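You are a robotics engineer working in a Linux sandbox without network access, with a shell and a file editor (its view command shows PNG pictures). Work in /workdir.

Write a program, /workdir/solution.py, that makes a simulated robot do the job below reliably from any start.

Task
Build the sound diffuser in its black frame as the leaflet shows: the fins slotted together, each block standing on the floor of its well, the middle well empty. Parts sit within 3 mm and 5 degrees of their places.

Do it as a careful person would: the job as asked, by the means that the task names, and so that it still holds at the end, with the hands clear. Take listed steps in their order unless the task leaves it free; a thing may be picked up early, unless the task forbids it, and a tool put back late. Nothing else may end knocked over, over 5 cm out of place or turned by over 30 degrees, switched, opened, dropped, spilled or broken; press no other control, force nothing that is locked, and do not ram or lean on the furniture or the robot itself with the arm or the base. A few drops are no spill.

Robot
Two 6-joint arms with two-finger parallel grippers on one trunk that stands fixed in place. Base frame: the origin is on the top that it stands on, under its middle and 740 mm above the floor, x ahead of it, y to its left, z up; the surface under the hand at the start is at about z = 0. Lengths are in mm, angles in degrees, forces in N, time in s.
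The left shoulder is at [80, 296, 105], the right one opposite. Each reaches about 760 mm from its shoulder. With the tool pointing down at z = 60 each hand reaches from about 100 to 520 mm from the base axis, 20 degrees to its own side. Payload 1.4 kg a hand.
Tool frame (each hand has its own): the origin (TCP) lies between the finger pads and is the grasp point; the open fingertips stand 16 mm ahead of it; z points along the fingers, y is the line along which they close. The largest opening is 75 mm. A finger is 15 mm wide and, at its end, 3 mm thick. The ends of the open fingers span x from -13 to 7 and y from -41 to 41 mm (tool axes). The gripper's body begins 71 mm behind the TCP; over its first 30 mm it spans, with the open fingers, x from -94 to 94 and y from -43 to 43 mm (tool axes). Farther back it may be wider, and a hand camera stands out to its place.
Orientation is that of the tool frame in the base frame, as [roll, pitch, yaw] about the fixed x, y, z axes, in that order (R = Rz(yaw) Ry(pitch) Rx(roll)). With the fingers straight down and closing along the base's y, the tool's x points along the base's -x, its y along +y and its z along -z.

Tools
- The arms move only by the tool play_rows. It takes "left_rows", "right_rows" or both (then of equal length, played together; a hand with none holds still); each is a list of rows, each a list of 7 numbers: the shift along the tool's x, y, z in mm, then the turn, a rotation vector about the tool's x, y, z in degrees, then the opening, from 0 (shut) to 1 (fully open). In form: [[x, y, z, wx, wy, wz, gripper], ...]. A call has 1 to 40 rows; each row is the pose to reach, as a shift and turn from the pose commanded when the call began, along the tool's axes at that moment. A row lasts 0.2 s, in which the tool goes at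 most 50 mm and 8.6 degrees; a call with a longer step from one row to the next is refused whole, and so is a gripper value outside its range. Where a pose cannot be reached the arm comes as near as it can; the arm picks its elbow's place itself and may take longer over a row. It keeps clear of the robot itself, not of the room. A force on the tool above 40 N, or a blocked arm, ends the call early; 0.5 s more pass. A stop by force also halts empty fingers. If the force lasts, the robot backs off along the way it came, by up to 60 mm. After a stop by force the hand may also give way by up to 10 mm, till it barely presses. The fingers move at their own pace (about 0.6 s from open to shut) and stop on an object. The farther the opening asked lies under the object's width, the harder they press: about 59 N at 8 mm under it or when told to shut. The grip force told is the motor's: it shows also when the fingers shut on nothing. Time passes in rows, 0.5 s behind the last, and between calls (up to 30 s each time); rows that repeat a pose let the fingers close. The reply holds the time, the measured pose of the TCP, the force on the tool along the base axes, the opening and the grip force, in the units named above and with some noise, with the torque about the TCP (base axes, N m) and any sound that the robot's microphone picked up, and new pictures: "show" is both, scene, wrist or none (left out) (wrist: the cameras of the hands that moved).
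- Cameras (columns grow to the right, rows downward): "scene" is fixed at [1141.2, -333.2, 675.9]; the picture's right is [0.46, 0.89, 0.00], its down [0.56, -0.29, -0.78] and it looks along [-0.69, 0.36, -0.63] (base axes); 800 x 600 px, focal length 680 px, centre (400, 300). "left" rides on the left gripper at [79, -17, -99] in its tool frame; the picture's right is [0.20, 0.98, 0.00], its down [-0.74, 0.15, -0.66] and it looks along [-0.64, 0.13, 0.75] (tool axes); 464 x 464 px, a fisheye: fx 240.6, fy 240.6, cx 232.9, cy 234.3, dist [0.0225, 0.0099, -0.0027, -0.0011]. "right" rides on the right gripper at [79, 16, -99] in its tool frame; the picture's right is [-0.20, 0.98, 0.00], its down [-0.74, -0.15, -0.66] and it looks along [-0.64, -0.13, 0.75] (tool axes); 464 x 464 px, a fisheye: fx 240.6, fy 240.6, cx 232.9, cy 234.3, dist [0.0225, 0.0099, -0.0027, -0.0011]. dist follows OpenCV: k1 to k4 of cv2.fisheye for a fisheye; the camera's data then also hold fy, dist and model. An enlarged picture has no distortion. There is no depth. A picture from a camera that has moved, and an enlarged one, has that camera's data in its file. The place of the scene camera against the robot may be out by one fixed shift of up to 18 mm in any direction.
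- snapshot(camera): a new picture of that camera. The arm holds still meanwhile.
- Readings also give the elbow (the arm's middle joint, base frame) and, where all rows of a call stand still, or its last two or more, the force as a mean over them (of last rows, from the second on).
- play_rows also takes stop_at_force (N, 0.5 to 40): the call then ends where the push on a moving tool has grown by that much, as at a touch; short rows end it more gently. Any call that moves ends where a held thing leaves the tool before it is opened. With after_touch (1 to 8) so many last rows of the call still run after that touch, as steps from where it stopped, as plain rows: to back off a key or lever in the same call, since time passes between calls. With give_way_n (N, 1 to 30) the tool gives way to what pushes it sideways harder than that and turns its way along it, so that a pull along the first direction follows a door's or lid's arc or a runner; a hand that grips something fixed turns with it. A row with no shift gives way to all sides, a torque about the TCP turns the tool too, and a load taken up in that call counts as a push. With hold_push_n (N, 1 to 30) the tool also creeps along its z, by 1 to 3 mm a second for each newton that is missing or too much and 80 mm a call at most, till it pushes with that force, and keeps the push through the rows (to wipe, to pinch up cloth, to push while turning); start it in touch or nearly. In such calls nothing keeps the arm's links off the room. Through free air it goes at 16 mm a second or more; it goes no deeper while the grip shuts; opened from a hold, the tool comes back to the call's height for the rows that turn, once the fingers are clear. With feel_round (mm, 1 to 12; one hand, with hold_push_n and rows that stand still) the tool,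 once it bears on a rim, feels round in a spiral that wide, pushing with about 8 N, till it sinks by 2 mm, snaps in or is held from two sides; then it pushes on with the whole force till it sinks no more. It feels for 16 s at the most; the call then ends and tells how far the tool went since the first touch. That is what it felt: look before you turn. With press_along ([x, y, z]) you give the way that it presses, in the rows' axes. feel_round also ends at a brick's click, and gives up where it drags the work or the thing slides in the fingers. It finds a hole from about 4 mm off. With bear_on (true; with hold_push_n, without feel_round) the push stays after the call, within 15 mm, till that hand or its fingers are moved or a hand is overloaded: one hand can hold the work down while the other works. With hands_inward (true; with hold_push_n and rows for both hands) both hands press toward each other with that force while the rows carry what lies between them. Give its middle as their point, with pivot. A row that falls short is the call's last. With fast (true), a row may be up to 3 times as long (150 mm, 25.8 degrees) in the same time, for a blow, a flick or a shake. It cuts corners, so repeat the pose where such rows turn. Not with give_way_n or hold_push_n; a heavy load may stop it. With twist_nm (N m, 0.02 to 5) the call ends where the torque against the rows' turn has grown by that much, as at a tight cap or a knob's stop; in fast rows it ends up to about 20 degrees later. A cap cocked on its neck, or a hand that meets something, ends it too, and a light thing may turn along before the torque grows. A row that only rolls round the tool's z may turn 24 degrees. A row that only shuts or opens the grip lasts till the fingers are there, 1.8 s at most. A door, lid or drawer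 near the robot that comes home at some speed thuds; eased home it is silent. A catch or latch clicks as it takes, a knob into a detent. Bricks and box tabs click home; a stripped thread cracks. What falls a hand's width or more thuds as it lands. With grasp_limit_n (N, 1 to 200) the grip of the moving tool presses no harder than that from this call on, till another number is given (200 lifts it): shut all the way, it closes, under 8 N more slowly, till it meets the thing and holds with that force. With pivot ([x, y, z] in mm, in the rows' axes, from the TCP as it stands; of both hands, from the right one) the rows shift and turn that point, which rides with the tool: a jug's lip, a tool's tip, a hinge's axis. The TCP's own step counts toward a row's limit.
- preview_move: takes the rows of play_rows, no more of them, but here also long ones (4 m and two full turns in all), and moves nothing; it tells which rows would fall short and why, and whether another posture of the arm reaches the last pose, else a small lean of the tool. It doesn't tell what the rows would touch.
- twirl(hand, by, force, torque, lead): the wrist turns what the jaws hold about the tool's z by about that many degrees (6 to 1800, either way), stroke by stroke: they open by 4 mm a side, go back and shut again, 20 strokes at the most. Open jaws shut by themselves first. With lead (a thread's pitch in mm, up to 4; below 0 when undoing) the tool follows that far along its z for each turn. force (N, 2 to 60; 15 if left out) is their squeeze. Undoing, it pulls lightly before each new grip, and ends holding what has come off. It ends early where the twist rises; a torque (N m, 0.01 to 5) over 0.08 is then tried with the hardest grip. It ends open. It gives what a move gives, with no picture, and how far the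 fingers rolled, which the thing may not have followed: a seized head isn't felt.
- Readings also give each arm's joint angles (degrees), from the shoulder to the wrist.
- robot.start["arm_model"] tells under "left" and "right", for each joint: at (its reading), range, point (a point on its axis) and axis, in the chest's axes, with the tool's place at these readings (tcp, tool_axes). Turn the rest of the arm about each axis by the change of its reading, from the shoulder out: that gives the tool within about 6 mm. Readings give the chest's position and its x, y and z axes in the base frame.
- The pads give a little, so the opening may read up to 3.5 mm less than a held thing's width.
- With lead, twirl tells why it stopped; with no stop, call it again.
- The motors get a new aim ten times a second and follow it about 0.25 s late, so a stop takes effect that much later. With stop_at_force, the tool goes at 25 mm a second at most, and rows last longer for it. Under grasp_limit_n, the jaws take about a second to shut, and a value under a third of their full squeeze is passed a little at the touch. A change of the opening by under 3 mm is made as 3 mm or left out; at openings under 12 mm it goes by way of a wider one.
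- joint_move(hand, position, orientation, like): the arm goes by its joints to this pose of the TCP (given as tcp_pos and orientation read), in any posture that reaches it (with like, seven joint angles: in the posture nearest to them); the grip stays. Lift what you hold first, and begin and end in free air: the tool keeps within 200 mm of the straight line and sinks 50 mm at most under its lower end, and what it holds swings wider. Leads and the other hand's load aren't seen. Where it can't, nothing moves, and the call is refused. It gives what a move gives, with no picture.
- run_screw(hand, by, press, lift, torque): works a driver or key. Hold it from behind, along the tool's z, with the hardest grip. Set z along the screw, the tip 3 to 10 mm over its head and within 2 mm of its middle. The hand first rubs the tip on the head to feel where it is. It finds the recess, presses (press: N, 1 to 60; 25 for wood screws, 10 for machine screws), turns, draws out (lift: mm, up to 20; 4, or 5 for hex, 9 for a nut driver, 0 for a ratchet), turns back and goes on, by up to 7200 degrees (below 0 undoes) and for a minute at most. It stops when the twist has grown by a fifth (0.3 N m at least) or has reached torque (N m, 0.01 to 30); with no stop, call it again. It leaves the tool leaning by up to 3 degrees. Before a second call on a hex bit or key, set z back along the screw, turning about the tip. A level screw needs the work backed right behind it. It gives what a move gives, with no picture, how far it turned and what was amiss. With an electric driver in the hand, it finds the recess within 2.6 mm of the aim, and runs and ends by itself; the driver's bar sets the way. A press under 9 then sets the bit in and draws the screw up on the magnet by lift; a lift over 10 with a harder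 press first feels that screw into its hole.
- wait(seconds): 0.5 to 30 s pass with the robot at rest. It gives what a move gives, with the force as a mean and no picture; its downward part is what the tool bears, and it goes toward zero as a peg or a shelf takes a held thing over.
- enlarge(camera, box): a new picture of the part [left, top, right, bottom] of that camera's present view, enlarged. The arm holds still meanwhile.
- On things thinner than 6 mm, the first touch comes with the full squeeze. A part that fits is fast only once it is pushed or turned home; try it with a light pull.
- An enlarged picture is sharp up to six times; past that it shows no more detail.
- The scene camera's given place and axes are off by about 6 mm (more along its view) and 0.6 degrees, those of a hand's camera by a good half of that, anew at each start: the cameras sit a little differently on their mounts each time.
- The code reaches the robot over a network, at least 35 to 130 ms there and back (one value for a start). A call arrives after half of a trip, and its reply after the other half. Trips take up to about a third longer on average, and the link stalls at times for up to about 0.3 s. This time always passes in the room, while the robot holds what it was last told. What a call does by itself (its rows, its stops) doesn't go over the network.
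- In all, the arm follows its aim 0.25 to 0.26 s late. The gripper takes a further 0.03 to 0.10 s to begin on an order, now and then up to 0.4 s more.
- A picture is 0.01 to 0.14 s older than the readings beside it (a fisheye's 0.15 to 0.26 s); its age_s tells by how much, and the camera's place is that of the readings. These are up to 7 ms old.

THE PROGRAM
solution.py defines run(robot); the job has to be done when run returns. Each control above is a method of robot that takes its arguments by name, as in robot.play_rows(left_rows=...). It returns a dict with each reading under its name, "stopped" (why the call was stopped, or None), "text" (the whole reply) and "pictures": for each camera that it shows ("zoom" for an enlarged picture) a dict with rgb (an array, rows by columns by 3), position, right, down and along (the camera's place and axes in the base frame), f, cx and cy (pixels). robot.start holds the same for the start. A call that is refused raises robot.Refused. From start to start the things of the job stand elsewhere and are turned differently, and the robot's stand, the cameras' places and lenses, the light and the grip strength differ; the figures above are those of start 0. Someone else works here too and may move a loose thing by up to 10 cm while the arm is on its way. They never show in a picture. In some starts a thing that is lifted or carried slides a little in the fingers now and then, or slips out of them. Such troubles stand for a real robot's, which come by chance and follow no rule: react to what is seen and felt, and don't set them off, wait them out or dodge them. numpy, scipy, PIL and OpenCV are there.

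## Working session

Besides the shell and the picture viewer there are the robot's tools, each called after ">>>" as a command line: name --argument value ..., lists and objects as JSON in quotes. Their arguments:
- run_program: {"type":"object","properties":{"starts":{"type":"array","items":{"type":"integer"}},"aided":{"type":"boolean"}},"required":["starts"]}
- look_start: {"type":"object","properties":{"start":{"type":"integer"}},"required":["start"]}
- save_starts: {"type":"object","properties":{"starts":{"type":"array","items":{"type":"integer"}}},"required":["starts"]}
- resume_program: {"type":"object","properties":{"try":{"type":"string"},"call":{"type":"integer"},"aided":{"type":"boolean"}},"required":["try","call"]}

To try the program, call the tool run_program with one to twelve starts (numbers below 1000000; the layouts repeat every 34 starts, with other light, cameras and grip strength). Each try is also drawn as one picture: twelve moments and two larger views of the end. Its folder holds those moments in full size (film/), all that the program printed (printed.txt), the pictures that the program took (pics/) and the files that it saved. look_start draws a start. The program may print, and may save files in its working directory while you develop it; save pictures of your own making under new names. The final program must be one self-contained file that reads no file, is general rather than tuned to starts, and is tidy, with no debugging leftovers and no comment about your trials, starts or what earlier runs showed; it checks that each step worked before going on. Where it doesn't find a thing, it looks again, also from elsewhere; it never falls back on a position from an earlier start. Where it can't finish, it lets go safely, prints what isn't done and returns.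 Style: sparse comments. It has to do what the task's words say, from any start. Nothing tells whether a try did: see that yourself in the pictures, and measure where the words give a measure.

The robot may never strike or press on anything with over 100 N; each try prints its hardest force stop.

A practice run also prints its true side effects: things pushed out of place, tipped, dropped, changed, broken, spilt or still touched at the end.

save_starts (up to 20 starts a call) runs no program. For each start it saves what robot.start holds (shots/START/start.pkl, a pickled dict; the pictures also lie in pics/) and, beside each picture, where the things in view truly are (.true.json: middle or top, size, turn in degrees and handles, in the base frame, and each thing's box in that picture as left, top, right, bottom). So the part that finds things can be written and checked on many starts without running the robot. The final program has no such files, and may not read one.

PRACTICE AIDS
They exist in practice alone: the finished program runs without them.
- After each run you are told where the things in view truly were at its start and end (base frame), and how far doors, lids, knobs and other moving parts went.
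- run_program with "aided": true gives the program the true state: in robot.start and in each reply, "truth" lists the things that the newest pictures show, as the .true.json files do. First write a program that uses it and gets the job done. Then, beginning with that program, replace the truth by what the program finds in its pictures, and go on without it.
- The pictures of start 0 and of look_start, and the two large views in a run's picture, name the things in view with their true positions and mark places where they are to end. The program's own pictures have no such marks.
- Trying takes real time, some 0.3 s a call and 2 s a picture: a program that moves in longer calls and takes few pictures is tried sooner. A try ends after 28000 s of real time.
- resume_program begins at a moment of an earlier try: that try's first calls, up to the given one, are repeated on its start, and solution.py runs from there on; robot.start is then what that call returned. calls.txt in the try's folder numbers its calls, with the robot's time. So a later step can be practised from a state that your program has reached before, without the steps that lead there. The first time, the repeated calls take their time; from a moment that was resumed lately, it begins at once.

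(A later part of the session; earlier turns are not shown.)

View /workdir/tmp/a.jpg

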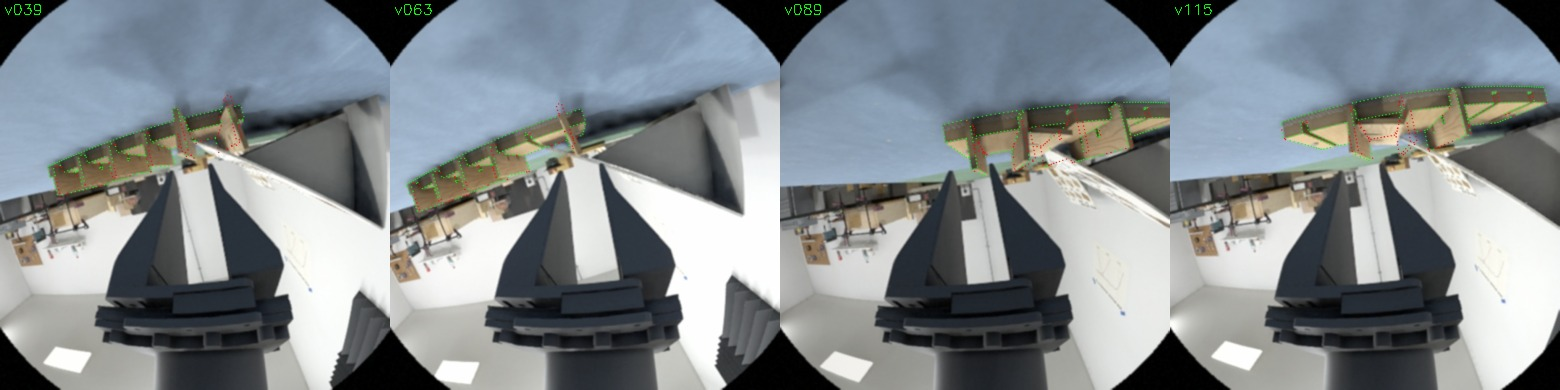

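```bash
cd /workdir; cat tmp/grab.py; grep -l "fallen_" tmp/*.py; cat tmp/t98.py | head -40; cat tmp/dev.py | head -70
```

```text
"""grab.py RUN CALL: replay a recover()+work() from a 'trouble' state with the run's own code; keep sights and things"""
import sys,os,pickle,cv2
os.makedirs('/tmp/smoke',exist_ok=True);os.chdir('/tmp/smoke')
run,call=sys.argv[1],int(sys.argv[2])
g={};exec(compile(open(f'/workdir/runs/{run}/solution.py').read(),'solution.py','exec'),g);g['DRAW']=False
R={}
with open(f'/workdir/runs/{run}/replies.pkl','rb') as f:
    while True:
        try: n,name,k,r=pickle.load(f)
        except EOFError: break
        if call<=n<call+30:
            for p in r['pictures'].values(): p['rgb']=cv2.imdecode(p['rgb'],1)
            R[n]=r
class Robot:
    Refused=type('Refused',(Exception,),{});start=R[call];i=call
    def __getattr__(s,name):
        def c(**k): s.i+=1;return R[s.i]
        return c
job=g['load'](Robot(),f'{run}/state{call:03d}.pkl')
pics=[];_v=g['World'].view
def view(self,pic):
    v=_v(self,pic);v.pic=pic;v.hand=self.hand.place;v.gap=self.gap;return v
g['World'].view=view
try: job.recover();job.work()
except g['Trouble'] as e: print(e)
g['save'](job);n=job.arm.robot.n
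os.system(f'cp state{n:03d}.pkl /workdir/tmp/fallen_{run}.state')
pickle.dump([(v.pic,v.T,h,v.hand,v.gap) for v,l,h in job.sights],open(f'/workdir/tmp/fallen_{run}.pkl','wb'));print(run,len(job.sights))
tmp/fal.py
tmp/grab.py
__name__='x';exec(open('/workdir/tmp/t97.py').read())
ims=[]
for run in RUNS:
    job=fallen(run);w=job.world;kind='long' if job.missing('long') else 'short'
    known=w.bodies([t for t in w.things if t is not job.frame])[:-1]
    S=[(v,np.where(h|covered(v,known),np.float32(.4),l['fin']+l['maple'])) for v,l,h in job.sights[:6]]
    s,T=spot_tumbled(S,np.ptp(extent(kind),axis=0),TABLE,0);print(run,kind,round(s,2),*describe(T))
    v=job.sights[5][0];B=w.bodies()[:-1]+[(v.hand,hand_solids(v.gap,1.),'hand')];fits=[]
    for G in (T,T@pose(rot(EX,180),(0,0,34))):
        b=[body(kind,G)]+B;f=Fit(v,b,[0],spread(G@planar(0,0,0,17),(8,4,5),(12,6,4)));print('    ',round(f.quality,2),f.count,*describe(f.D@G));fits.append((f.quality,f.D@G))
    G=max(fits,key=lambda f:f[0])[1];ims.append(draw(v,Edges(v,[body(kind,G)]+B,[0],3,4),1.5,.9)[:400])
cv2.imwrite('tmp/a.jpg',np.vstack([np.hstack(ims[:2]),np.hstack(ims[2:])]))
import json,pickle,os,sys,glob
for _f in ('kin','shapes','view','world','find','space','arm','job'): exec(compile(open(f'/workdir/src/{_f}.py').read(),_f+'.py','exec'))
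np.set_printoptions(precision=2,suppress=True,linewidth=200)
def loadpic(f):
    j=json.load(open(f+'.json'));j['rgb']=cv2.imread(f+'.png')[:,:,::-1];return j
def body(kind,T): return (T,SHAPES[kind],MATERIAL[kind])
def draw(view,e,sc=2,g=0.7,w=None):
    im=(255*(view.rgb[:,:,::-1]/255.)**g).astype(np.uint8);im=cv2.resize(im,None,fx=sc,fy=sc,interpolation=cv2.INTER_CUBIC)
    if w is None: w=e.nearest(np.zeros(len(e.P)),1.2)[1]
    for u,k in zip(e.uv,w): cv2.circle(im,tuple(np.int32(((u+.5)*sc-.5)*16)),16,(0,255,0) if k>.25 else (0,0,255),-1,cv2.LINE_AA,4)
    return im
def fitcam(view,bodies,wanted,reaches=(30,20,12,6,4,3),extra=None):
    for reach in reaches:
        e=Edges(view,bodies,wanted,reach);c=e.P.mean(0)
        J=np.column_stack([e.slope,np.cross(e.P-c,e.slope)]);d=np.zeros(6)
        for wd in (reach/1.5,reach/2,reach/3,reach/3):
            o,w=e.nearest(J@d,wd)
            d=np.linalg.solve((J.T*w)@J+np.diag([1e-2]*3+[1e2]*3),(J.T*w)@o)
        view.T=inv(pose(None,c)@twist(d)@pose(None,-c))@view.T
    e=Edges(view,bodies,wanted,4);o,w=e.nearest(np.zeros(len(e.P)),1.5)
    return e,np.sqrt((w*o*o).sum()/w.sum()),w.mean()
def rd(r): return pose(Rotation.from_euler('xyz',r['right_orientation'],degrees=True).as_matrix(),r['right_tcp_pos'])
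def truth(s):
    T={}
    for c in ('scene','left','right'):
        j=json.load(open(f'/workdir/shots/{s%34}/pics/000_{c}.true.json'))
        for t in (j if isinstance(j,list) else j.get('things',j)): T[(t['name'],round(t['centre'][0]),round(t['centre'][1]))]=t
    return list(T.values())
def overlay(view,bodies,sc=1.5,g=.75):
    return draw(view,Edges(view,bodies,range(len(bodies)-1),3,4),sc,g)
def state(path):
    def build(o,seen):
        if isinstance(o,dict) and '__c' in o:
            if id(o) not in seen:
                seen[id(o)]=x=object.__new__(globals()[o['__c']]);x.__dict__.update({k:build(v,seen) for k,v in o.items() if k!='__c'})
            return seen[id(o)]
        if isinstance(o,(list,tuple)): return type(o)([build(v,seen) for v in o])
        if isinstance(o,dict): return {k:build(v,seen) for k,v in o.items()}
        return o
    job=object.__new__(Job);job.tried=[];job.__dict__.update(build(pickle.load(open('/workdir/runs/'+path,'rb')),{}));return job
def replies(run):
    out=[]
    with open(f'/workdir/runs/{run}/replies.pkl','rb') as f:
        while True:
            try: n,name,k,r=pickle.load(f)
            except EOFError: return out
            for p in r['pictures'].values(): p['rgb']=cv2.imdecode(p['rgb'],1)
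            out.append((n,name,k,r))
def scatter(sets,xr,yr,title='',w=380,h=300):
    im=np.full((h,w,3),255,np.uint8)
    X=lambda x:int((x-xr[0])/(xr[1]-xr[0])*w);Y=lambda y:int(h-(y-yr[0])/(yr[1]-yr[0])*h)
    for v in np.arange(math.ceil(yr[0]),yr[1],max(1,round((yr[1]-yr[0])/8))): cv2.line(im,(0,Y(v)),(w,Y(v)),(220,220,220));cv2.putText(im,f'{v:g}',(2,Y(v)),0,.35,(0,0,0))
    for v in np.linspace(*xr,5)[1:-1]: cv2.line(im,(X(v),0),(X(v),h),(220,220,220));cv2.putText(im,f'{v:.3g}',(X(v),h-4),0,.35,(0,0,0))
    for (x,y),c in zip(sets,[(0,0,255),(0,160,0),(255,0,0),(0,0,0),(0,160,255),(200,0,200)]*5):
        for a,b in zip(x,y): cv2.circle(im,(X(a),Y(b)),2,c,-1)
    cv2.putText(im,title,(30,14),0,.45,(0,0,0));cv2.rectangle(im,(0,0),(w-1,h-1),(0,0,0));return im
```

```bash
cd /workdir && ls && wc -l src/*.py && cat build.sh
```

```text
__pycache__
build.sh
pics
runs
shots
solution.py
src
start0
tmp
  203 src/arm.py
   86 src/find.py
  772 src/job.py
   98 src/kin.py
   88 src/shapes.py
   63 src/space.py
  224 src/view.py
  237 src/world.py
 1771 total
#!/bin/bash
cd /workdir; rm -f solution.py
for f in kin shapes view world find space arm job; do [ $f != kin ] && printf '\n\n' >> solution.py; cat src/$f.py >> solution.py; done
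cat /dev/null "$@" >> solution.py; python -m py_compile solution.py
```

```bash
cd /workdir && cat src/job.py
```

```text
# The job

# The leaflet's view from above.
PATTERN = [['padauk', 'maple', 'walnut', 'bamboo', 'padauk'],
           ['bamboo', 'walnut', None, 'padauk', 'maple'],
           ['walnut', 'maple', 'bamboo', 'maple', 'walnut']]
SEATS = ([('long', planar(0, y * PITCH, 0, FLOOR)) for y in (0.5, -0.5)] +
         [('short', planar(x * PITCH, 0, 90, FLOOR)) for x in (1.5, 0.5, -0.5, -1.5)] +
         [(kind, planar((c - 2) * PITCH, (1 - r) * PITCH, 0, FLOOR))
          for kind in HEIGHT for c in range(4, -1, -1) for r in range(3) if PATTERN[r][c] == kind])
LOOKOUTS = [pose(tool_axes(heading, tilt) @ rot(EX, swing), p) for p, heading, tilt, swing in (
    ((330, -190, 270), -65, -20, -28), ((305, -38, 325), -57, -21, -28), ((520, -90, 250), -60, -15, -42),
    ((440, -300, 300), -90, -10, -40), ((240, 20, 250), -30, -25, -20))]
PARTS = [*LENGTH, *HEIGHT]
TABLE = (50, 820, -410, 300)
# Seen from the rack: where the frame is out of the hand's way, and where a fin is stood for a new grip.
ASIDE, STAND = planar(-280, -200, -12), planar(-275, -325, -8)
GRIP_DEPTH = {'maple': 13.0, 'bamboo': 15.0, 'padauk': 15.0, 'walnut': 22.0}
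TILTS = [*range(0, 135, 5), *range(-120, -45, 10)]
NUDGED = 8, 8
QUARTERS = [planar(0, 0, 90 * k) for k in range(4)]
NOTHING = np.zeros((0, 4))


def choose(options):
    for option in options:
        return option
    raise Trouble('a place is out of reach')


def upright(T, z=0.0):
    return planar(*T[:2, 3], yaw_of(T), z)


def raised(T, z):
    return moved(T, (0, 0, z))


def radius_of(T):
    return math.dist(T[:2, 3], SHOULDER[:2])


def bearing(point):
    return math.degrees(math.atan2(point[1] - SHOULDER[1], point[0] - SHOULDER[0]))


def outward(T):
    """The pose, turned end for end if its x points toward the shoulder."""
    return T if T[:2, 0] @ (T[:2, 3] - SHOULDER[:2]) > 0 else T @ QUARTERS[2]


def vantage(point, turn, distance):
    """A pose of the hand at which its camera sees that point past the fingers."""
    R = tool_axes(bearing(point) + turn, np.interp(math.dist(point[:2], SHOULDER[:2]), (500, 700), (25, 55)))
    return within_reach(pose(R, point - R @ (*CAMERA[:2], distance)))


def lying(kind):
    """The pose of a block that lies along x, its middle over the origin."""
    return pose(rot(EY, 90), (-HEIGHT[kind] / 2, 0, BLOCK / 2))


def sides(kind):
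    """The turns that bring a block into its own place again."""
    return [flip @ quarter for flip in (np.eye(4), pose(rot(EX, 180), (0, 0, HEIGHT[kind]))) for quarter in QUARTERS]


def hold(tilt, x, low):
    """A grip in a thing's own frame: the fingertips stand at x and reach down to the height low."""
    R = tool_axes(0, tilt)
    tips = np.array([(-5, 0, 16), (6, 0, 16)]) @ R.T
    return pose(R, (x - (R @ (-1, 0, 10))[0], 0, low - tips[:, 2].min()))


def middle_hold(tilt):
    """A grip on a fin that keeps the fingers inside its middle well."""
    return hold(tilt, (tilt - 19) / 7, FIN_HEIGHT - 14)


def block_hold(kind, tilt):
    return hold(tilt, 0, HEIGHT[kind] - GRIP_DEPTH[kind])


class Job:
    def __init__(self, robot):
        start = robot.start
        reading, pic = read_pose(start), start['pictures']['right']
        self.world = World(reading, inv(reading) @ View(pic).T)
        self.world.observe(self.world.view(pic), self.world.hand)
        self.arm = Arm(robot, self.world)
        self.frame = self.rack = self.home = None
        self.sights, self.tried = [], []

    def loose(self, *kinds):
        return [t for t in self.world.things if t.kind in kinds and t.parent in (None, self.rack)]

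    def seated(self, *kinds):
        return [t for t in self.world.things if t.kind in kinds and t.parent and t.parent is self.frame]

    def missing(self, kind):
        return sum(k == kind for k, _ in SEATS) - sum(t.kind == kind for t in self.world.things)

    def empty_seats(self):
        return [(kind, seat) for kind, seat in SEATS if all(apart(t.T, seat)[0] > 15 for t in self.seated(kind))]

    # Looking

    def try_out(self, view, kind, guesses, least, doubt, parent=None):
        """Add a thing to the world at the guess that the picture bears out best, if it does."""
        if guesses:
            thing = self.world.add(kind, guesses[0], parent, 0, 0)
            if self.world.seek(view, thing, guesses, least, doubt):
                return thing
            self.world.remove(thing)

    def find_frame(self, view, like, hidden):
        if self.frame and self.sees_frame(view):
            return True
        facing = yaw_of(self.frame.T) if self.frame else 0
        guesses = [T @ planar(0, 0, 180 * round((facing - yaw_of(T)) / 180))
                   for _, T in spot(view, like['black'], hidden, (*FRAME_SIZE, RIM), 9, (250, 750, -400, 200))[:4]]
        if guesses and self.frame:
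            return self.world.seek(view, self.frame, guesses, 0.4, (20, 5))
        if guesses:
            self.frame = self.try_out(view, 'frame', guesses, 0.4, (20, 5))
        return bool(guesses and self.frame)

    def find_rack(self, view, like, hidden):
        for _, T in spot(view, like['fin'], hidden, (110, 215, 30), 9, (600, 900, -300, 200))[:1]:
            self.rack = self.world.add('rack', T @ planar(0, 0, -180 * round(yaw_of(T) / 180)), None, 0, 0)
            for y in RACK_SLOTS:
                self.world.add('short', planar(0, y, 0, RACK_FLOOR), self.rack, (1, 0.3, 0), 0)
            self.world.seek(view, self.rack, [self.rack.T], 0.2, (10, 5))

    def sort_fins(self, view):
        """Tell the long fins in the rack from the short ones by their overhang."""
        like = likeness(view)['fin']
        overhang = [(x, 0, z) for x in (-95, -88, -81, -74) for z in (12, 20, 28)]
        for fin in sorted(self.loose(*LENGTH), key=lambda f: -lookup(view, like, apply(f.place, overhang)).mean())[:2]:
            fin.kind = 'long'
        self.world.observe(view, self.rack)

    def find_blocks(self, view, like, hidden, kind):
        height = HEIGHT[kind]
        spots = spot(view, like[kind], hidden, (BLOCK, BLOCK, height), 3.5, TABLE)
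        if self.home is not None:
            spots += [(score, T @ lying(kind)) for score, T in spot(view, like[kind], hidden, (height, BLOCK, BLOCK), 3.5, TABLE)]
        spots.sort(key=lambda s: -s[0])
        while self.missing(kind):
            guesses = [T for score, T in spots if score > 0.52 and room([T], core(kind), self.world.things, False) > 0]
            if not (guesses and self.try_out(view, kind, guesses[:10], 0.47, (5, 8))):
                break

    def sight(self):
        """Take a picture and keep it, with the likeness of its colours and with what the hand hides."""
        arm, view = self.arm, self.arm.look()
        if not arm.load:
            self.world.observe(view, self.world.hand)
        self.sights.append((view, likeness(view), covered(view, self.world.bodies([arm.load] if arm.load else []))))
        return self.sights[-1]

    def survey(self):
        """Look over the table from three places, or from more if need be, and find the loose things anew."""
        arm, world = self.arm, self.world
        arm.lift(max(200 - arm.place[2, 3], 20))
        arm.anchor()
        stale, frame_seen, self.sights = self.loose(*HEIGHT), False, []
        for k, goal in enumerate(LOOKOUTS):
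            if k > 2 and frame_seen and self.rack and self.missing('short') >= 0 and not any(map(self.missing, HEIGHT)):
                break
            if room([goal], arm.outline(), self.world.others(world.hand)) < 15:
                continue
            arm.travel(goal)
            while stale:
                world.remove(stale.pop())
            view, like, hidden = self.sight()
            frame_seen |= self.find_frame(view, like, hidden)
            if self.rack:
                world.observe(view, self.rack, 0.3)
            for block in self.loose(*HEIGHT):
                fit = world.fit(view, block)
                if not world.accept(view, fit, 0.3) and fit.count > 30:
                    world.remove(block)
            if not self.rack:
                self.find_rack(view, like, hidden)
            if not self.loose('leaflet'):
                score, T = spot_leaflet(view, like['paper'])
                if score > 0.55:
                    world.add('leaflet', T, None, 0, 0)
            for kind in filter(self.missing, HEIGHT):
                self.find_blocks(view, like, hidden, kind)
            if k >= 2 and self.missing('short') < 0:
                self.sort_fins(view)
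        if not (frame_seen and self.rack):
            raise Trouble('the frame or the rack is not to be seen')
        if self.home is None:
            self.home = self.frame.place

    def look_at(self, point, turn, distance):
        arm = self.arm
        arm.opening = OPEN
        goals = (vantage(point, turn, distance + more) for more in range(0, 200, 40))
        arm.travel(choose(T for T in goals if room([T], arm.outline(), self.world.things) > 12))
        return self.sight()[0]

    def find_seated(self, kind):
        """Look whether a missing part stands in its seat."""
        for turn in (-40, 40):
            view = self.look_at(apply(self.frame.place, (0, 0, 60)), turn, 170)
            self.check_frame(view)
        return self.try_out(view, kind, [seat for k, seat in self.empty_seats() if k == kind], 0.55, None, self.frame)

    def find_fin(self, kind):
        """Look closely for a missing fin along the rack's empty grooves and where fins are stood."""
        view = self.look_at(apply(self.rack.place, (-70, 0, 20)), 10, 90)
        self.world.observe(view, self.rack)
        taken = [fin.T[1, 3] for fin in self.loose(*LENGTH) if fin.parent]
        grooves = [planar(x, y, 0, RACK_FLOOR) for y in RACK_SLOTS for x in range(-90, 21, 10) if all(abs(y - t) > 10 for t in taken)]
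        stand = self.rack.place @ STAND
        return (self.try_out(view, kind, grooves, 0.38, ((4, 0.3, 0), 0), self.rack) or
                self.try_out(self.look_at(stand[:3, 3], 30, 150), kind, [stand], 0.5, NUDGED))

    def find_tumbled(self, kind):
        """Look closely for a missing part that lies anyhow on other things."""
        world, size = self.world, np.ptp(extent(kind), axis=0)
        known = world.bodies([t for t in world.things if t.kind == kind or kind in LENGTH and t is not self.frame])[:-1]
        colours = ('fin', 'maple') if kind in LENGTH else (kind,)
        score, T = spot_tumbled([(view, np.where(hidden | covered(view, known), np.float32(0.4), sum(map(like.get, colours))))
                                 for view, like, hidden in self.sights], size, TABLE)
        T, part = outward(T), None
        for turn in (30, -30) if score > 0.25 else ():
            view = self.look_at(apply(T, size * EZ / 2), turn, 120)
            self.sees_frame(view)
            if part:
                world.observe(view, part, 0.35)
            else:
                part = self.try_out(view, kind, [T, T @ pose(rot(EX, 180), size * EZ)], 0.4, ((5, 4, 4), 6))
        return part

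    def sees_frame(self, view):
        self.world.loosen(self.frame, (0.4, 0.4, 0), (0, 0, 0.2))
        fit = self.world.best_fit(view, self.frame, NUDGED)
        jumped = fit.doubt and apart(fit.D @ self.frame.place, self.frame.place)[0] > 12
        return not jumped and self.world.accept(view, fit, 0.34)

    def check_frame(self, view):
        if not self.sees_frame(view):
            raise Trouble('the frame is not where it was')

    def check_part(self, view, part, least, doubt=None):
        if not self.world.observe(view, part, least, doubt):
            self.world.remove(part)
            raise Trouble(f'a {part.kind} part is not where it was')

    def check_held(self, view, thing, slide=8, gain=0.12):
        across = np.rint(np.abs(thing.T[1, :3]))
        doubt = (5, 5, slide) * (1 - across), 8 * across
        if not self.world.observe(view, thing, 0.25, doubt, gain):
            swings = [turned(thing.T, EY, degrees, (0, 0, 10)) for degrees in range(-90, 91, 15)]
            swung = self.world.seek(view, thing, swings, 0.35, doubt)
            raise Trouble(f'a {thing.kind} part ' + ('has swung round in the fingers' if swung else 'is not seen in the fingers'))

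    def watch(self, thing, slide=0, gain=0.12):
        """See anew how the held part stands to the frame. How far it has slid down shows only while its foot is free."""
        view = self.arm.look()
        self.check_frame(view)
        self.check_held(view, thing, slide, gain)

    def height_over(self, thing, seat):
        """How far the higher end of a part stands above its seat."""
        half = LENGTH.get(thing.kind, 0) / 2
        return apply(inv(self.frame.place @ seat) @ thing.place, [(-half, 0, 0), (half, 0, 0)])[:, 2].max()

    # Holding

    def failed_twice(self, T):
        """Whether the hand has gripped twice near this pose since the last part was seated."""
        return sum(mm < 15 and degrees < 12 for mm, degrees in (apart(T, old) for old in self.tried)) > 1

    def shut_on(self, width):
        if not -2.5 < self.arm.grip(0) - width < 4:
            raise Trouble('the fingers missed')

    def attach(self, thing):
        """Note that the fingers have squared and centred a thing between them."""
        T = inv(self.arm.place) @ thing.place
        k = np.abs(T[1, :3]).argmax()
        T = turned(T, np.cross(T[:3, k] * np.sign(T[1, k]), EY), math.degrees(1), (0, 0, 10))
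        T = moved(T, -apply(T, core(thing.kind)[0, :3]) * EY)
        self.world.put(thing, T, self.world.hand, 1.5 - 1.1 * np.eye(3)[k], 0.7)

    def carry(self, thing, T):
        """The pose of the hand at which the held thing stands at T."""
        return T @ inv(thing.T)

    def set_down(self, thing, T, opening, squeeze=FULL_SQUEEZE):
        arm = self.arm
        goal = self.carry(thing, T)
        arm.line(raised(goal, 15), raised(goal, -2), mm=5, learn=0, squeeze=squeeze)
        high = (arm.place - goal)[2, 3]
        if high > 17:
            arm.lift(30)
            raise Trouble('something is in the way')
        if high > 6:
            arm.line(raised(arm.place, -2), learn=0, squeeze=squeeze)
        self.world.leave(thing, moved(T, (thing.place - T)[:3, 3] * (1, 1, 0)), *level_sigmas(T, 1.5, 1.5))
        arm.grip(opening)

    # Blocks

    def block_grips(self, block, poses, gap, wanted, without=(), rolls=(0,)):
        """For each tilt, the cost and the turn of the best grip with which a block goes through these poses."""
        others, best = self.world.others(block, *without), {}
        for tilt, side, roll in itertools.product(TILTS, sides(block.kind), rolls):
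            turn = side @ planar(0, 0, roll) @ planar(-math.copysign(roll / 4, tilt), 0)
            way = [T @ turn @ block_hold(block.kind, tilt) for T in poses]
            T, top = way[-1], (poses[-1] @ side)[2, 2]
            if top > -0.5 and abs(T[2, 1]) < 0.5 and T[2, 2] < -0.3 and easy(way) and not self.failed_twice(T):
                clear = room(rise(T, T[2, 3] + 110, 22), hand_points(gap), others)
< truncated lines 320-493 >
...        and room([T @ grip for T in way], hand_points(width + 18), stuck) > 8)
        self.clear(np.vstack([self.fin_space(), swept(way[1:], balls(shell('frame'))), swept([T @ grip for T in way], hand_points(width))]))
        arm.opening = width + 18
        arm.travel(raised(frame.place @ grip, 40))
        self.check_frame(arm.look())
        arm.line(raised(frame.place @ grip, 20), frame.place @ grip, mm=8)
        self.shut_on(width)
        held, shift = inv(arm.place) @ frame.place, (goal - frame.place)[:3, 3]
        arm.line(moved(goal, 9 * shift / np.linalg.norm(shift) - EZ) @ inv(held), mm=8, learn=0)
        self.world.leave(frame, upright(arm.place @ held), (4, 4, 0), (0, 0, 4))
        arm.grip(width + 14)
        arm.lift(60)
        self.check_frame(arm.look())

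    def push_home(self):
        """Push the finished diffuser toward its first place, with both fingertips on its wall."""
        arm, frame = self.arm, self.frame
        push = planar(0, -FRAME_SIZE[1] / 2 - 6, 90) @ hold(52, 0, 15)
        turn = np.clip(yaw_of(inv(frame.place) @ self.home), -10, 10)
        goal = planar(*self.home[:2, 3], yaw_of(frame.place) + turn) @ push
        arm.opening = OPEN
        arm.travel(raised(frame.place @ planar(0, -25) @ push, 25))
        self.check_frame(arm.look())
        arm.line(frame.place @ planar(0, -12) @ push, frame.place @ push, goal, mm=8, learn=0)
        arm.line(moved(goal, 0.8 * (goal - arm.place)[:3, 3] * (1, 1, 0)), mm=8, learn=0)
        self.world.leave(frame, upright(arm.place @ inv(push)), (6, 6, 0), (0, 0, 5))
        arm.line(raised(frame.place @ planar(0, -30) @ push, 30), learn=0)
        self.check_frame(arm.look())

    # Fins

    def fin_way(self, fin):
        """Poses of the hand that take a fin out of the rack. The farther it is, the less of its corner is pinched, and the more askew."""
        pinches = [(depth, 0) for depth in range(26, 13, -3)] + [(14, 2), (14, 4)] + [(12 - skew / 6, skew) for skew in range(4, 27, 2)]
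        for (depth, skew), tilt in itertools.product(pinches, np.arange(52, 61, 0.5)):
            corner = fin.place @ planar(depth - LENGTH[fin.kind] / 2, 0, 0, FIN_HEIGHT - 2.5 - 0.6 * depth)
            # With this roll the fingertip's edge lies flat on the fin.
            R = rot(EX, skew / math.tan(math.radians(tilt)) + min(skew, 2)) @ tool_axes(skew, tilt)
            first, square = (corner @ pose(S, -16 * S[:, 2]) for S in (R, tool_axes(0, tilt + skew / 6)))
            if apply(first, CAMERA)[2] > 20.5 and easy([first], 7 - skew / 5):
                out = choose(T for T in (moved(square, (-back, 0, 14)) for back in range(8, 110, 3)) if easy([T], 12))
                return [first, moved(first, (-0.5 * skew, 0, 2)), out, moved(out, (-20, 0, 45))]
        raise Trouble('a fin is out of reach')

    def stand_space(self, kind, stand):
        poses = [stand @ hold(54, x - LENGTH[kind] / 2, 13) for x in (5, 35, 65)]
        return np.vstack([swept(poses, hand_points(24)), swept([stand], balls(shell(kind)) + (0, 0, 0, 20))])

    def fin_space(self):
        """Balls that fill the room which the hand needs till all fins are out of the rack."""
        clouds = [NOTHING]
        for fin in self.loose(*LENGTH):
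            if fin.parent:
                poses = [moved(T, (-back, 0, 0)) for T in self.fin_way(fin)[:3] for back in (0, 22)]
                clouds += [swept(poses, hand_points(24)), self.stand_space(fin.kind, self.rack.place @ STAND)]
        return np.vstack(clouds)

    def draw_fin(self, fin):
        arm, world = self.arm, self.world
        arm.opening = 24
        arm.travel(moved(self.fin_way(fin)[0], fin.place[:3, :3] @ (-22, 0, 22)))
        view = arm.look()
        world.observe(view, self.rack)
        world.observe(view, fin)
        first, *out = self.fin_way(fin)
        arm.line(moved(first, fin.place[:3, :3] @ (-11, 0, 5)), mm=4, learn=0)
        arm.creep(first)
        arm.grip(0)
        self.attach(fin)
        if world.gap < 1.5:
            raise Trouble('the fingers missed a fin')
        arm.line(*out, mm=5, learn=0)

    def stand_fin(self, fin, stand):
        """Set a fin down on its edge, far end first where the camera would else touch the table. A light grip lets it level itself."""
        low = max(23 - apply(self.carry(fin, stand), CAMERA)[2], 0)
        pitch = math.degrees(low / (LENGTH[fin.kind] + 110))
        self.set_down(fin, stand @ turned(np.eye(4), EY, pitch, (LENGTH[fin.kind] / 2, 0, 0)), 13, 12)
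        fin.T = upright(fin.T)

    def edge_grip(self, fin):
        """A grip across a lying fin, near an end and as deep as what it lies on allows, if there is one."""
        fixed = [t for t in self.world.others(fin) if t.kind not in HEIGHT]
        face = pose(rot(EX, -math.copysign(90, fin.place[2, 1])), EZ * FIN_HEIGHT / 2)
        for low, tilt, end in itertools.product((-8, -5, -2), range(20, 57, 2), QUARTERS[::2]):
            grip = face @ end @ hold(tilt, 14 - LENGTH[fin.kind] / 2, low)
            T = fin.place @ grip
            if easy([T, raised(T, 15)], 6) and room([T], hand_points(46), fixed) > -2:
                return grip

    def perch(self, fin, grip, block):
        """A pose of a fin on top of this block, to which the grip brings it and from which it can be pinched anew, if there is one."""
        others = self.world.others(fin, block)
        for yaw in sorted(range(-165, 181, 15), key=abs):
            T = planar(*block.place[:2, 3], yaw, HEIGHT[block.kind])
            poses = [T @ grip, T @ grip @ pose(None, -30 * EZ), outward(T) @ hold(52, 22 - LENGTH[fin.kind] / 2, 12)]
            if (easy([raised(P, z) for P in poses for z in (0, 60)]) and room(poses, hand_points(52), others) > 12
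                    and room([T], balls(shell(fin.kind)), others) > 12):
                return T

    def right_fin(self, fin):
        """Take a lying fin by its edges and stand it on a walnut block, where the level hand is clear of the table."""
        arm, world, grip = self.arm, self.world, self.edge_grip(fin)
        if grip is None:
            raise Trouble('a lying fin is out of reach')
        cloud = np.vstack([self.stand_space(fin.kind, self.rack.place @ STAND), swept(rise(fin.place @ grip, 100, 30), hand_points(52))])
        self.clear(cloud)
        walnuts = [block for block in self.loose('walnut') if abs(block.place[2, 2]) > 0.99]
        if all(self.perch(fin, grip, block) is None for block in walnuts):
            grid = (Thing('walnut', planar(x, y, bearing((x, y)))) for x in range(420, 580, 25) for y in range(-100, 101, 25))
            spots = [spot.T for spot in grid if room([np.eye(4)], cloud, [spot], False) > 15
                     and room([spot.T], balls(shell('walnut')), world.things, False) > 30 and self.perch(fin, grip, spot) is not None]
            any(self.shift_block(block, spots) for block in walnuts)
        block, perch = choose((block, T) for block in walnuts if (T := self.perch(fin, grip, block)) is not None)
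        arm.opening = 52
        arm.travel(within_reach(raised(fin.place @ grip, 30)))
        self.check_part(arm.look(), fin, 0.3, NUDGED)
        arm.line(raised(fin.place @ grip, 12), mm=4, learn=0)
        arm.creep(raised(fin.place @ grip, -3))
        self.shut_on(FIN_HEIGHT)
        self.attach(fin)
        arm.lift(30)
        arm.travel(self.carry(fin, raised(perch, 25)), 24)
        view = arm.look()
        self.check_part(view, block, 0.25, NUDGED)
        self.check_held(view, fin)
        self.set_down(fin, planar(*block.place[:2, 3], yaw_of(perch), perch[2, 3]), 52)
        fin.T = outward(fin.T)
        arm.line(arm.place @ pose(None, -30 * EZ), mm=5, learn=0)

    def middle_grip(self, fin, seat):
        """A grip on the middle of a standing fin that also serves in its seat, if there is one."""
        return next((g for g in map(middle_hold, range(10, 54, 2))
                     if easy([raised(T @ g, z) for T in (fin.place, self.frame.place @ seat) for z in (0, 55)], 7)), None)

    def grip_middle(self, fin, seat):
        """Take a standing fin by its middle."""
        arm, world = self.arm, self.world
        grip, foot = self.middle_grip(fin, seat), fin.place[2, 3]
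        if grip is None:
            raise Trouble('the middle of a fin is out of reach')
        if arm.opening != 13:
            arm.opening = 30
            arm.travel(within_reach(raised(fin.place @ grip, 35)))
            self.check_part(arm.look(), fin, 0.35, NUDGED)
        for _ in range(3):
            arm.line(fin.place @ moved(grip, (-15, 0, -4 if arm.opening == 13 else 16)), fin.place @ grip, mm=6)
            self.shut_on(4)
            self.attach(fin)
            view = arm.look()
            self.check_frame(view)
            if not world.seek(view, fin, [fin.T @ planar(x, 0) for x in range(-15, 16, 3)], 0.3, ((1, 0, 0), 0)):
                raise Trouble('a fin is not seen in the fingers')
            if abs((inv(fin.T) - grip)[0, 3]) < 4:
                return arm.lift(30)
            arm.grip(13)
            world.leave(fin, upright(fin.place, foot), (1, 1, 0), (0, 0, 1))
        raise Trouble('the fingers miss the middle of a fin')

    def seat_fin(self, fin, seat):
        """Dip the near end into its groove, draw it against the groove's back, level the fin and push it down."""
        arm = self.arm
        lean, clear, dip, entry, back, side = (3, 28, 12, 2, 2, 0) if fin.kind == 'long' else (6, 45, 19, -0.3, 1, 0.7)
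        aim, near_end = side * EY, -LENGTH[fin.kind] / 2 * EX

        def at(x, z, pitch=lean, yaw=0):
            return self.carry(fin, self.frame.place @ seat @ turned(pose(rot(EY, -pitch), aim + (x, 0, z)), EZ, yaw, near_end))

        arm.travel(within_reach(at(entry, clear + 10)), 10)
        for swing, gain in ((0, 0.12), (1.5, 0.12), (-1.5, 0.01), (0, 0.01)):
            self.watch(fin, 8, gain)
            arm.line(at(entry, clear), at(back, dip), mm=4, learn=0)
            self.watch(fin)
            miss = apply(inv(self.frame.place @ seat), fin.place[:3, 3]) - back * EX
            arm.line(at(-5, dip), at(-5, 9, 0, swing), at(-4.5, 6, 0, -swing), at(-4, 1, 0), at(-1, -9, 0), mm=2.5, learn=0)
            self.watch(fin)
            if self.height_over(fin, seat) < 4:
                return self.release(fin, seat, 16)
            aim = aim - np.clip(miss, -2, 2) * (1, 1, 0)
            arm.line(raised(arm.place, 20), within_reach(at(entry, clear + 10)), mm=8)
        raise Trouble('a fin does not go in')

    def fill_grooves(self, kind, seat):
        if self.frame_astray():
            self.move_frame(self.rack.place @ ASIDE)
        fin = min(self.loose(kind), key=lambda f: (f.place[2, 2] < 0.8 and self.edge_grip(f) is None, bool(f.parent), f.place[1, 3]))
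        if fin.parent:
            self.clear(self.fin_space())
        elif fin.place[2, 2] < 0.8:
            self.right_fin(fin)
        if radius_of(fin.place) > 560 or self.middle_grip(fin, seat) is None:
            self.draw_fin(fin)
            self.arm.travel(self.carry(fin, raised(self.rack.place @ STAND, 35)), 24)
            self.check_frame(self.arm.look())
            self.stand_fin(fin, self.rack.place @ STAND)
        self.grip_middle(fin, seat)
        self.seat_fin(fin, seat)

    # The whole job

    def put_down(self, thing):
        """Leave the held thing at a free place on the table."""
        arm, others = self.arm, self.world.others(thing)
        if thing.kind in LENGTH:
            drag = [Thing('frame', T) for T in between(self.frame.place, self.rack.place @ ASIDE, 25, 6)]
            stands = [self.rack.place @ moved(STAND, (x, y, 0)) for x in (0, -40, 40) for y in range(0, 320, 20)]
            stand = max((T for T in stands if easy([self.carry(thing, T)])),
                        key=lambda T: min(room([np.eye(4)], self.stand_space(thing.kind, T), others + drag, False), 5))
            arm.travel(self.carry(thing, raised(stand, 35)), 24)
            self.stand_fin(thing, stand)
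            arm.grip(24)
            return arm.lift(45)
        places = (T @ side for laid in (np.eye(4), lying(thing.kind))
                  for T in self.free_spots(thing, NOTHING, laid) for side in sides(thing.kind))
        self.put_block(thing, choose(T for T in places if easy([self.carry(thing, raised(T, z)) for z in (0, 25)])
                                     and room([self.carry(thing, T)], hand_points(52), others) > 3))

    def recover(self):
        arm = self.arm
        if arm.load and arm.grip(0) < 1.5:
            self.world.remove(arm.load)
        if not arm.load:
            arm.grip(min(max(self.world.gap + 12, 24), OPEN))
        self.survey()
        if arm.load:
            self.put_down(arm.load)

    def work(self):
        for kind in filter(self.missing, PARTS):
            if not (self.find_seated(kind) or kind in LENGTH and self.find_fin(kind)):
                part = self.find_tumbled(kind)
                if part and kind in HEIGHT:
                    self.dig_out(part)
        for kind, seat in self.empty_seats():
            if not self.loose(kind):
                raise Trouble(f'no {kind} part is to be seen')
            (self.fill_grooves if kind in LENGTH else self.fill_well)(kind, seat)
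            self.tried = []
        for _ in range(3):
            if (inv(self.frame.place) @ self.home)[1, 3] > 20:
                self.push_home()
        self.arm.travel(LOOKOUTS[0])

    def let_go(self):
        """Leave whatever is held, at a free place or else on what lies below it, and raise the hand."""
        arm = self.arm
        with contextlib.suppress(Trouble, ValueError):
            if arm.load:
                self.put_down(arm.load)
        with contextlib.suppress(Trouble):
            if arm.load:
                drop = swept([arm.place], arm.outline())[:, 2].min()
                arm.line(raised(arm.place, -drop), mm=4, learn=0, stop_at_force=15)
        with contextlib.suppress(Trouble):
            arm.grip(min(self.world.gap + 12, OPEN))
            arm.lift(max(200 - arm.place[2, 3], 20))

    def finish(self, step):
        """Work on through setbacks, looking anew after each, till all is done or one part has failed too often."""
        setbacks = collections.Counter()
        while max(setbacks.values(), default=0) < 8:
            try:
                step()
                return self.work()
            except (Trouble, ValueError) as trouble:
                print(f'Setback: {trouble}')
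                setbacks[len(self.empty_seats())] += 1
                step = self.recover
        self.let_go()


def run(robot):
    job = Job(robot)
    park_left(robot)
    job.finish(job.survey)
    left = collections.Counter(kind for kind, _ in job.empty_seats())
    if left:
        print('Not done. Parts still to be placed:', ', '.join(f'{n} {kind}' for kind, n in left.items()))
    else:
        print('The diffuser is built.')
```

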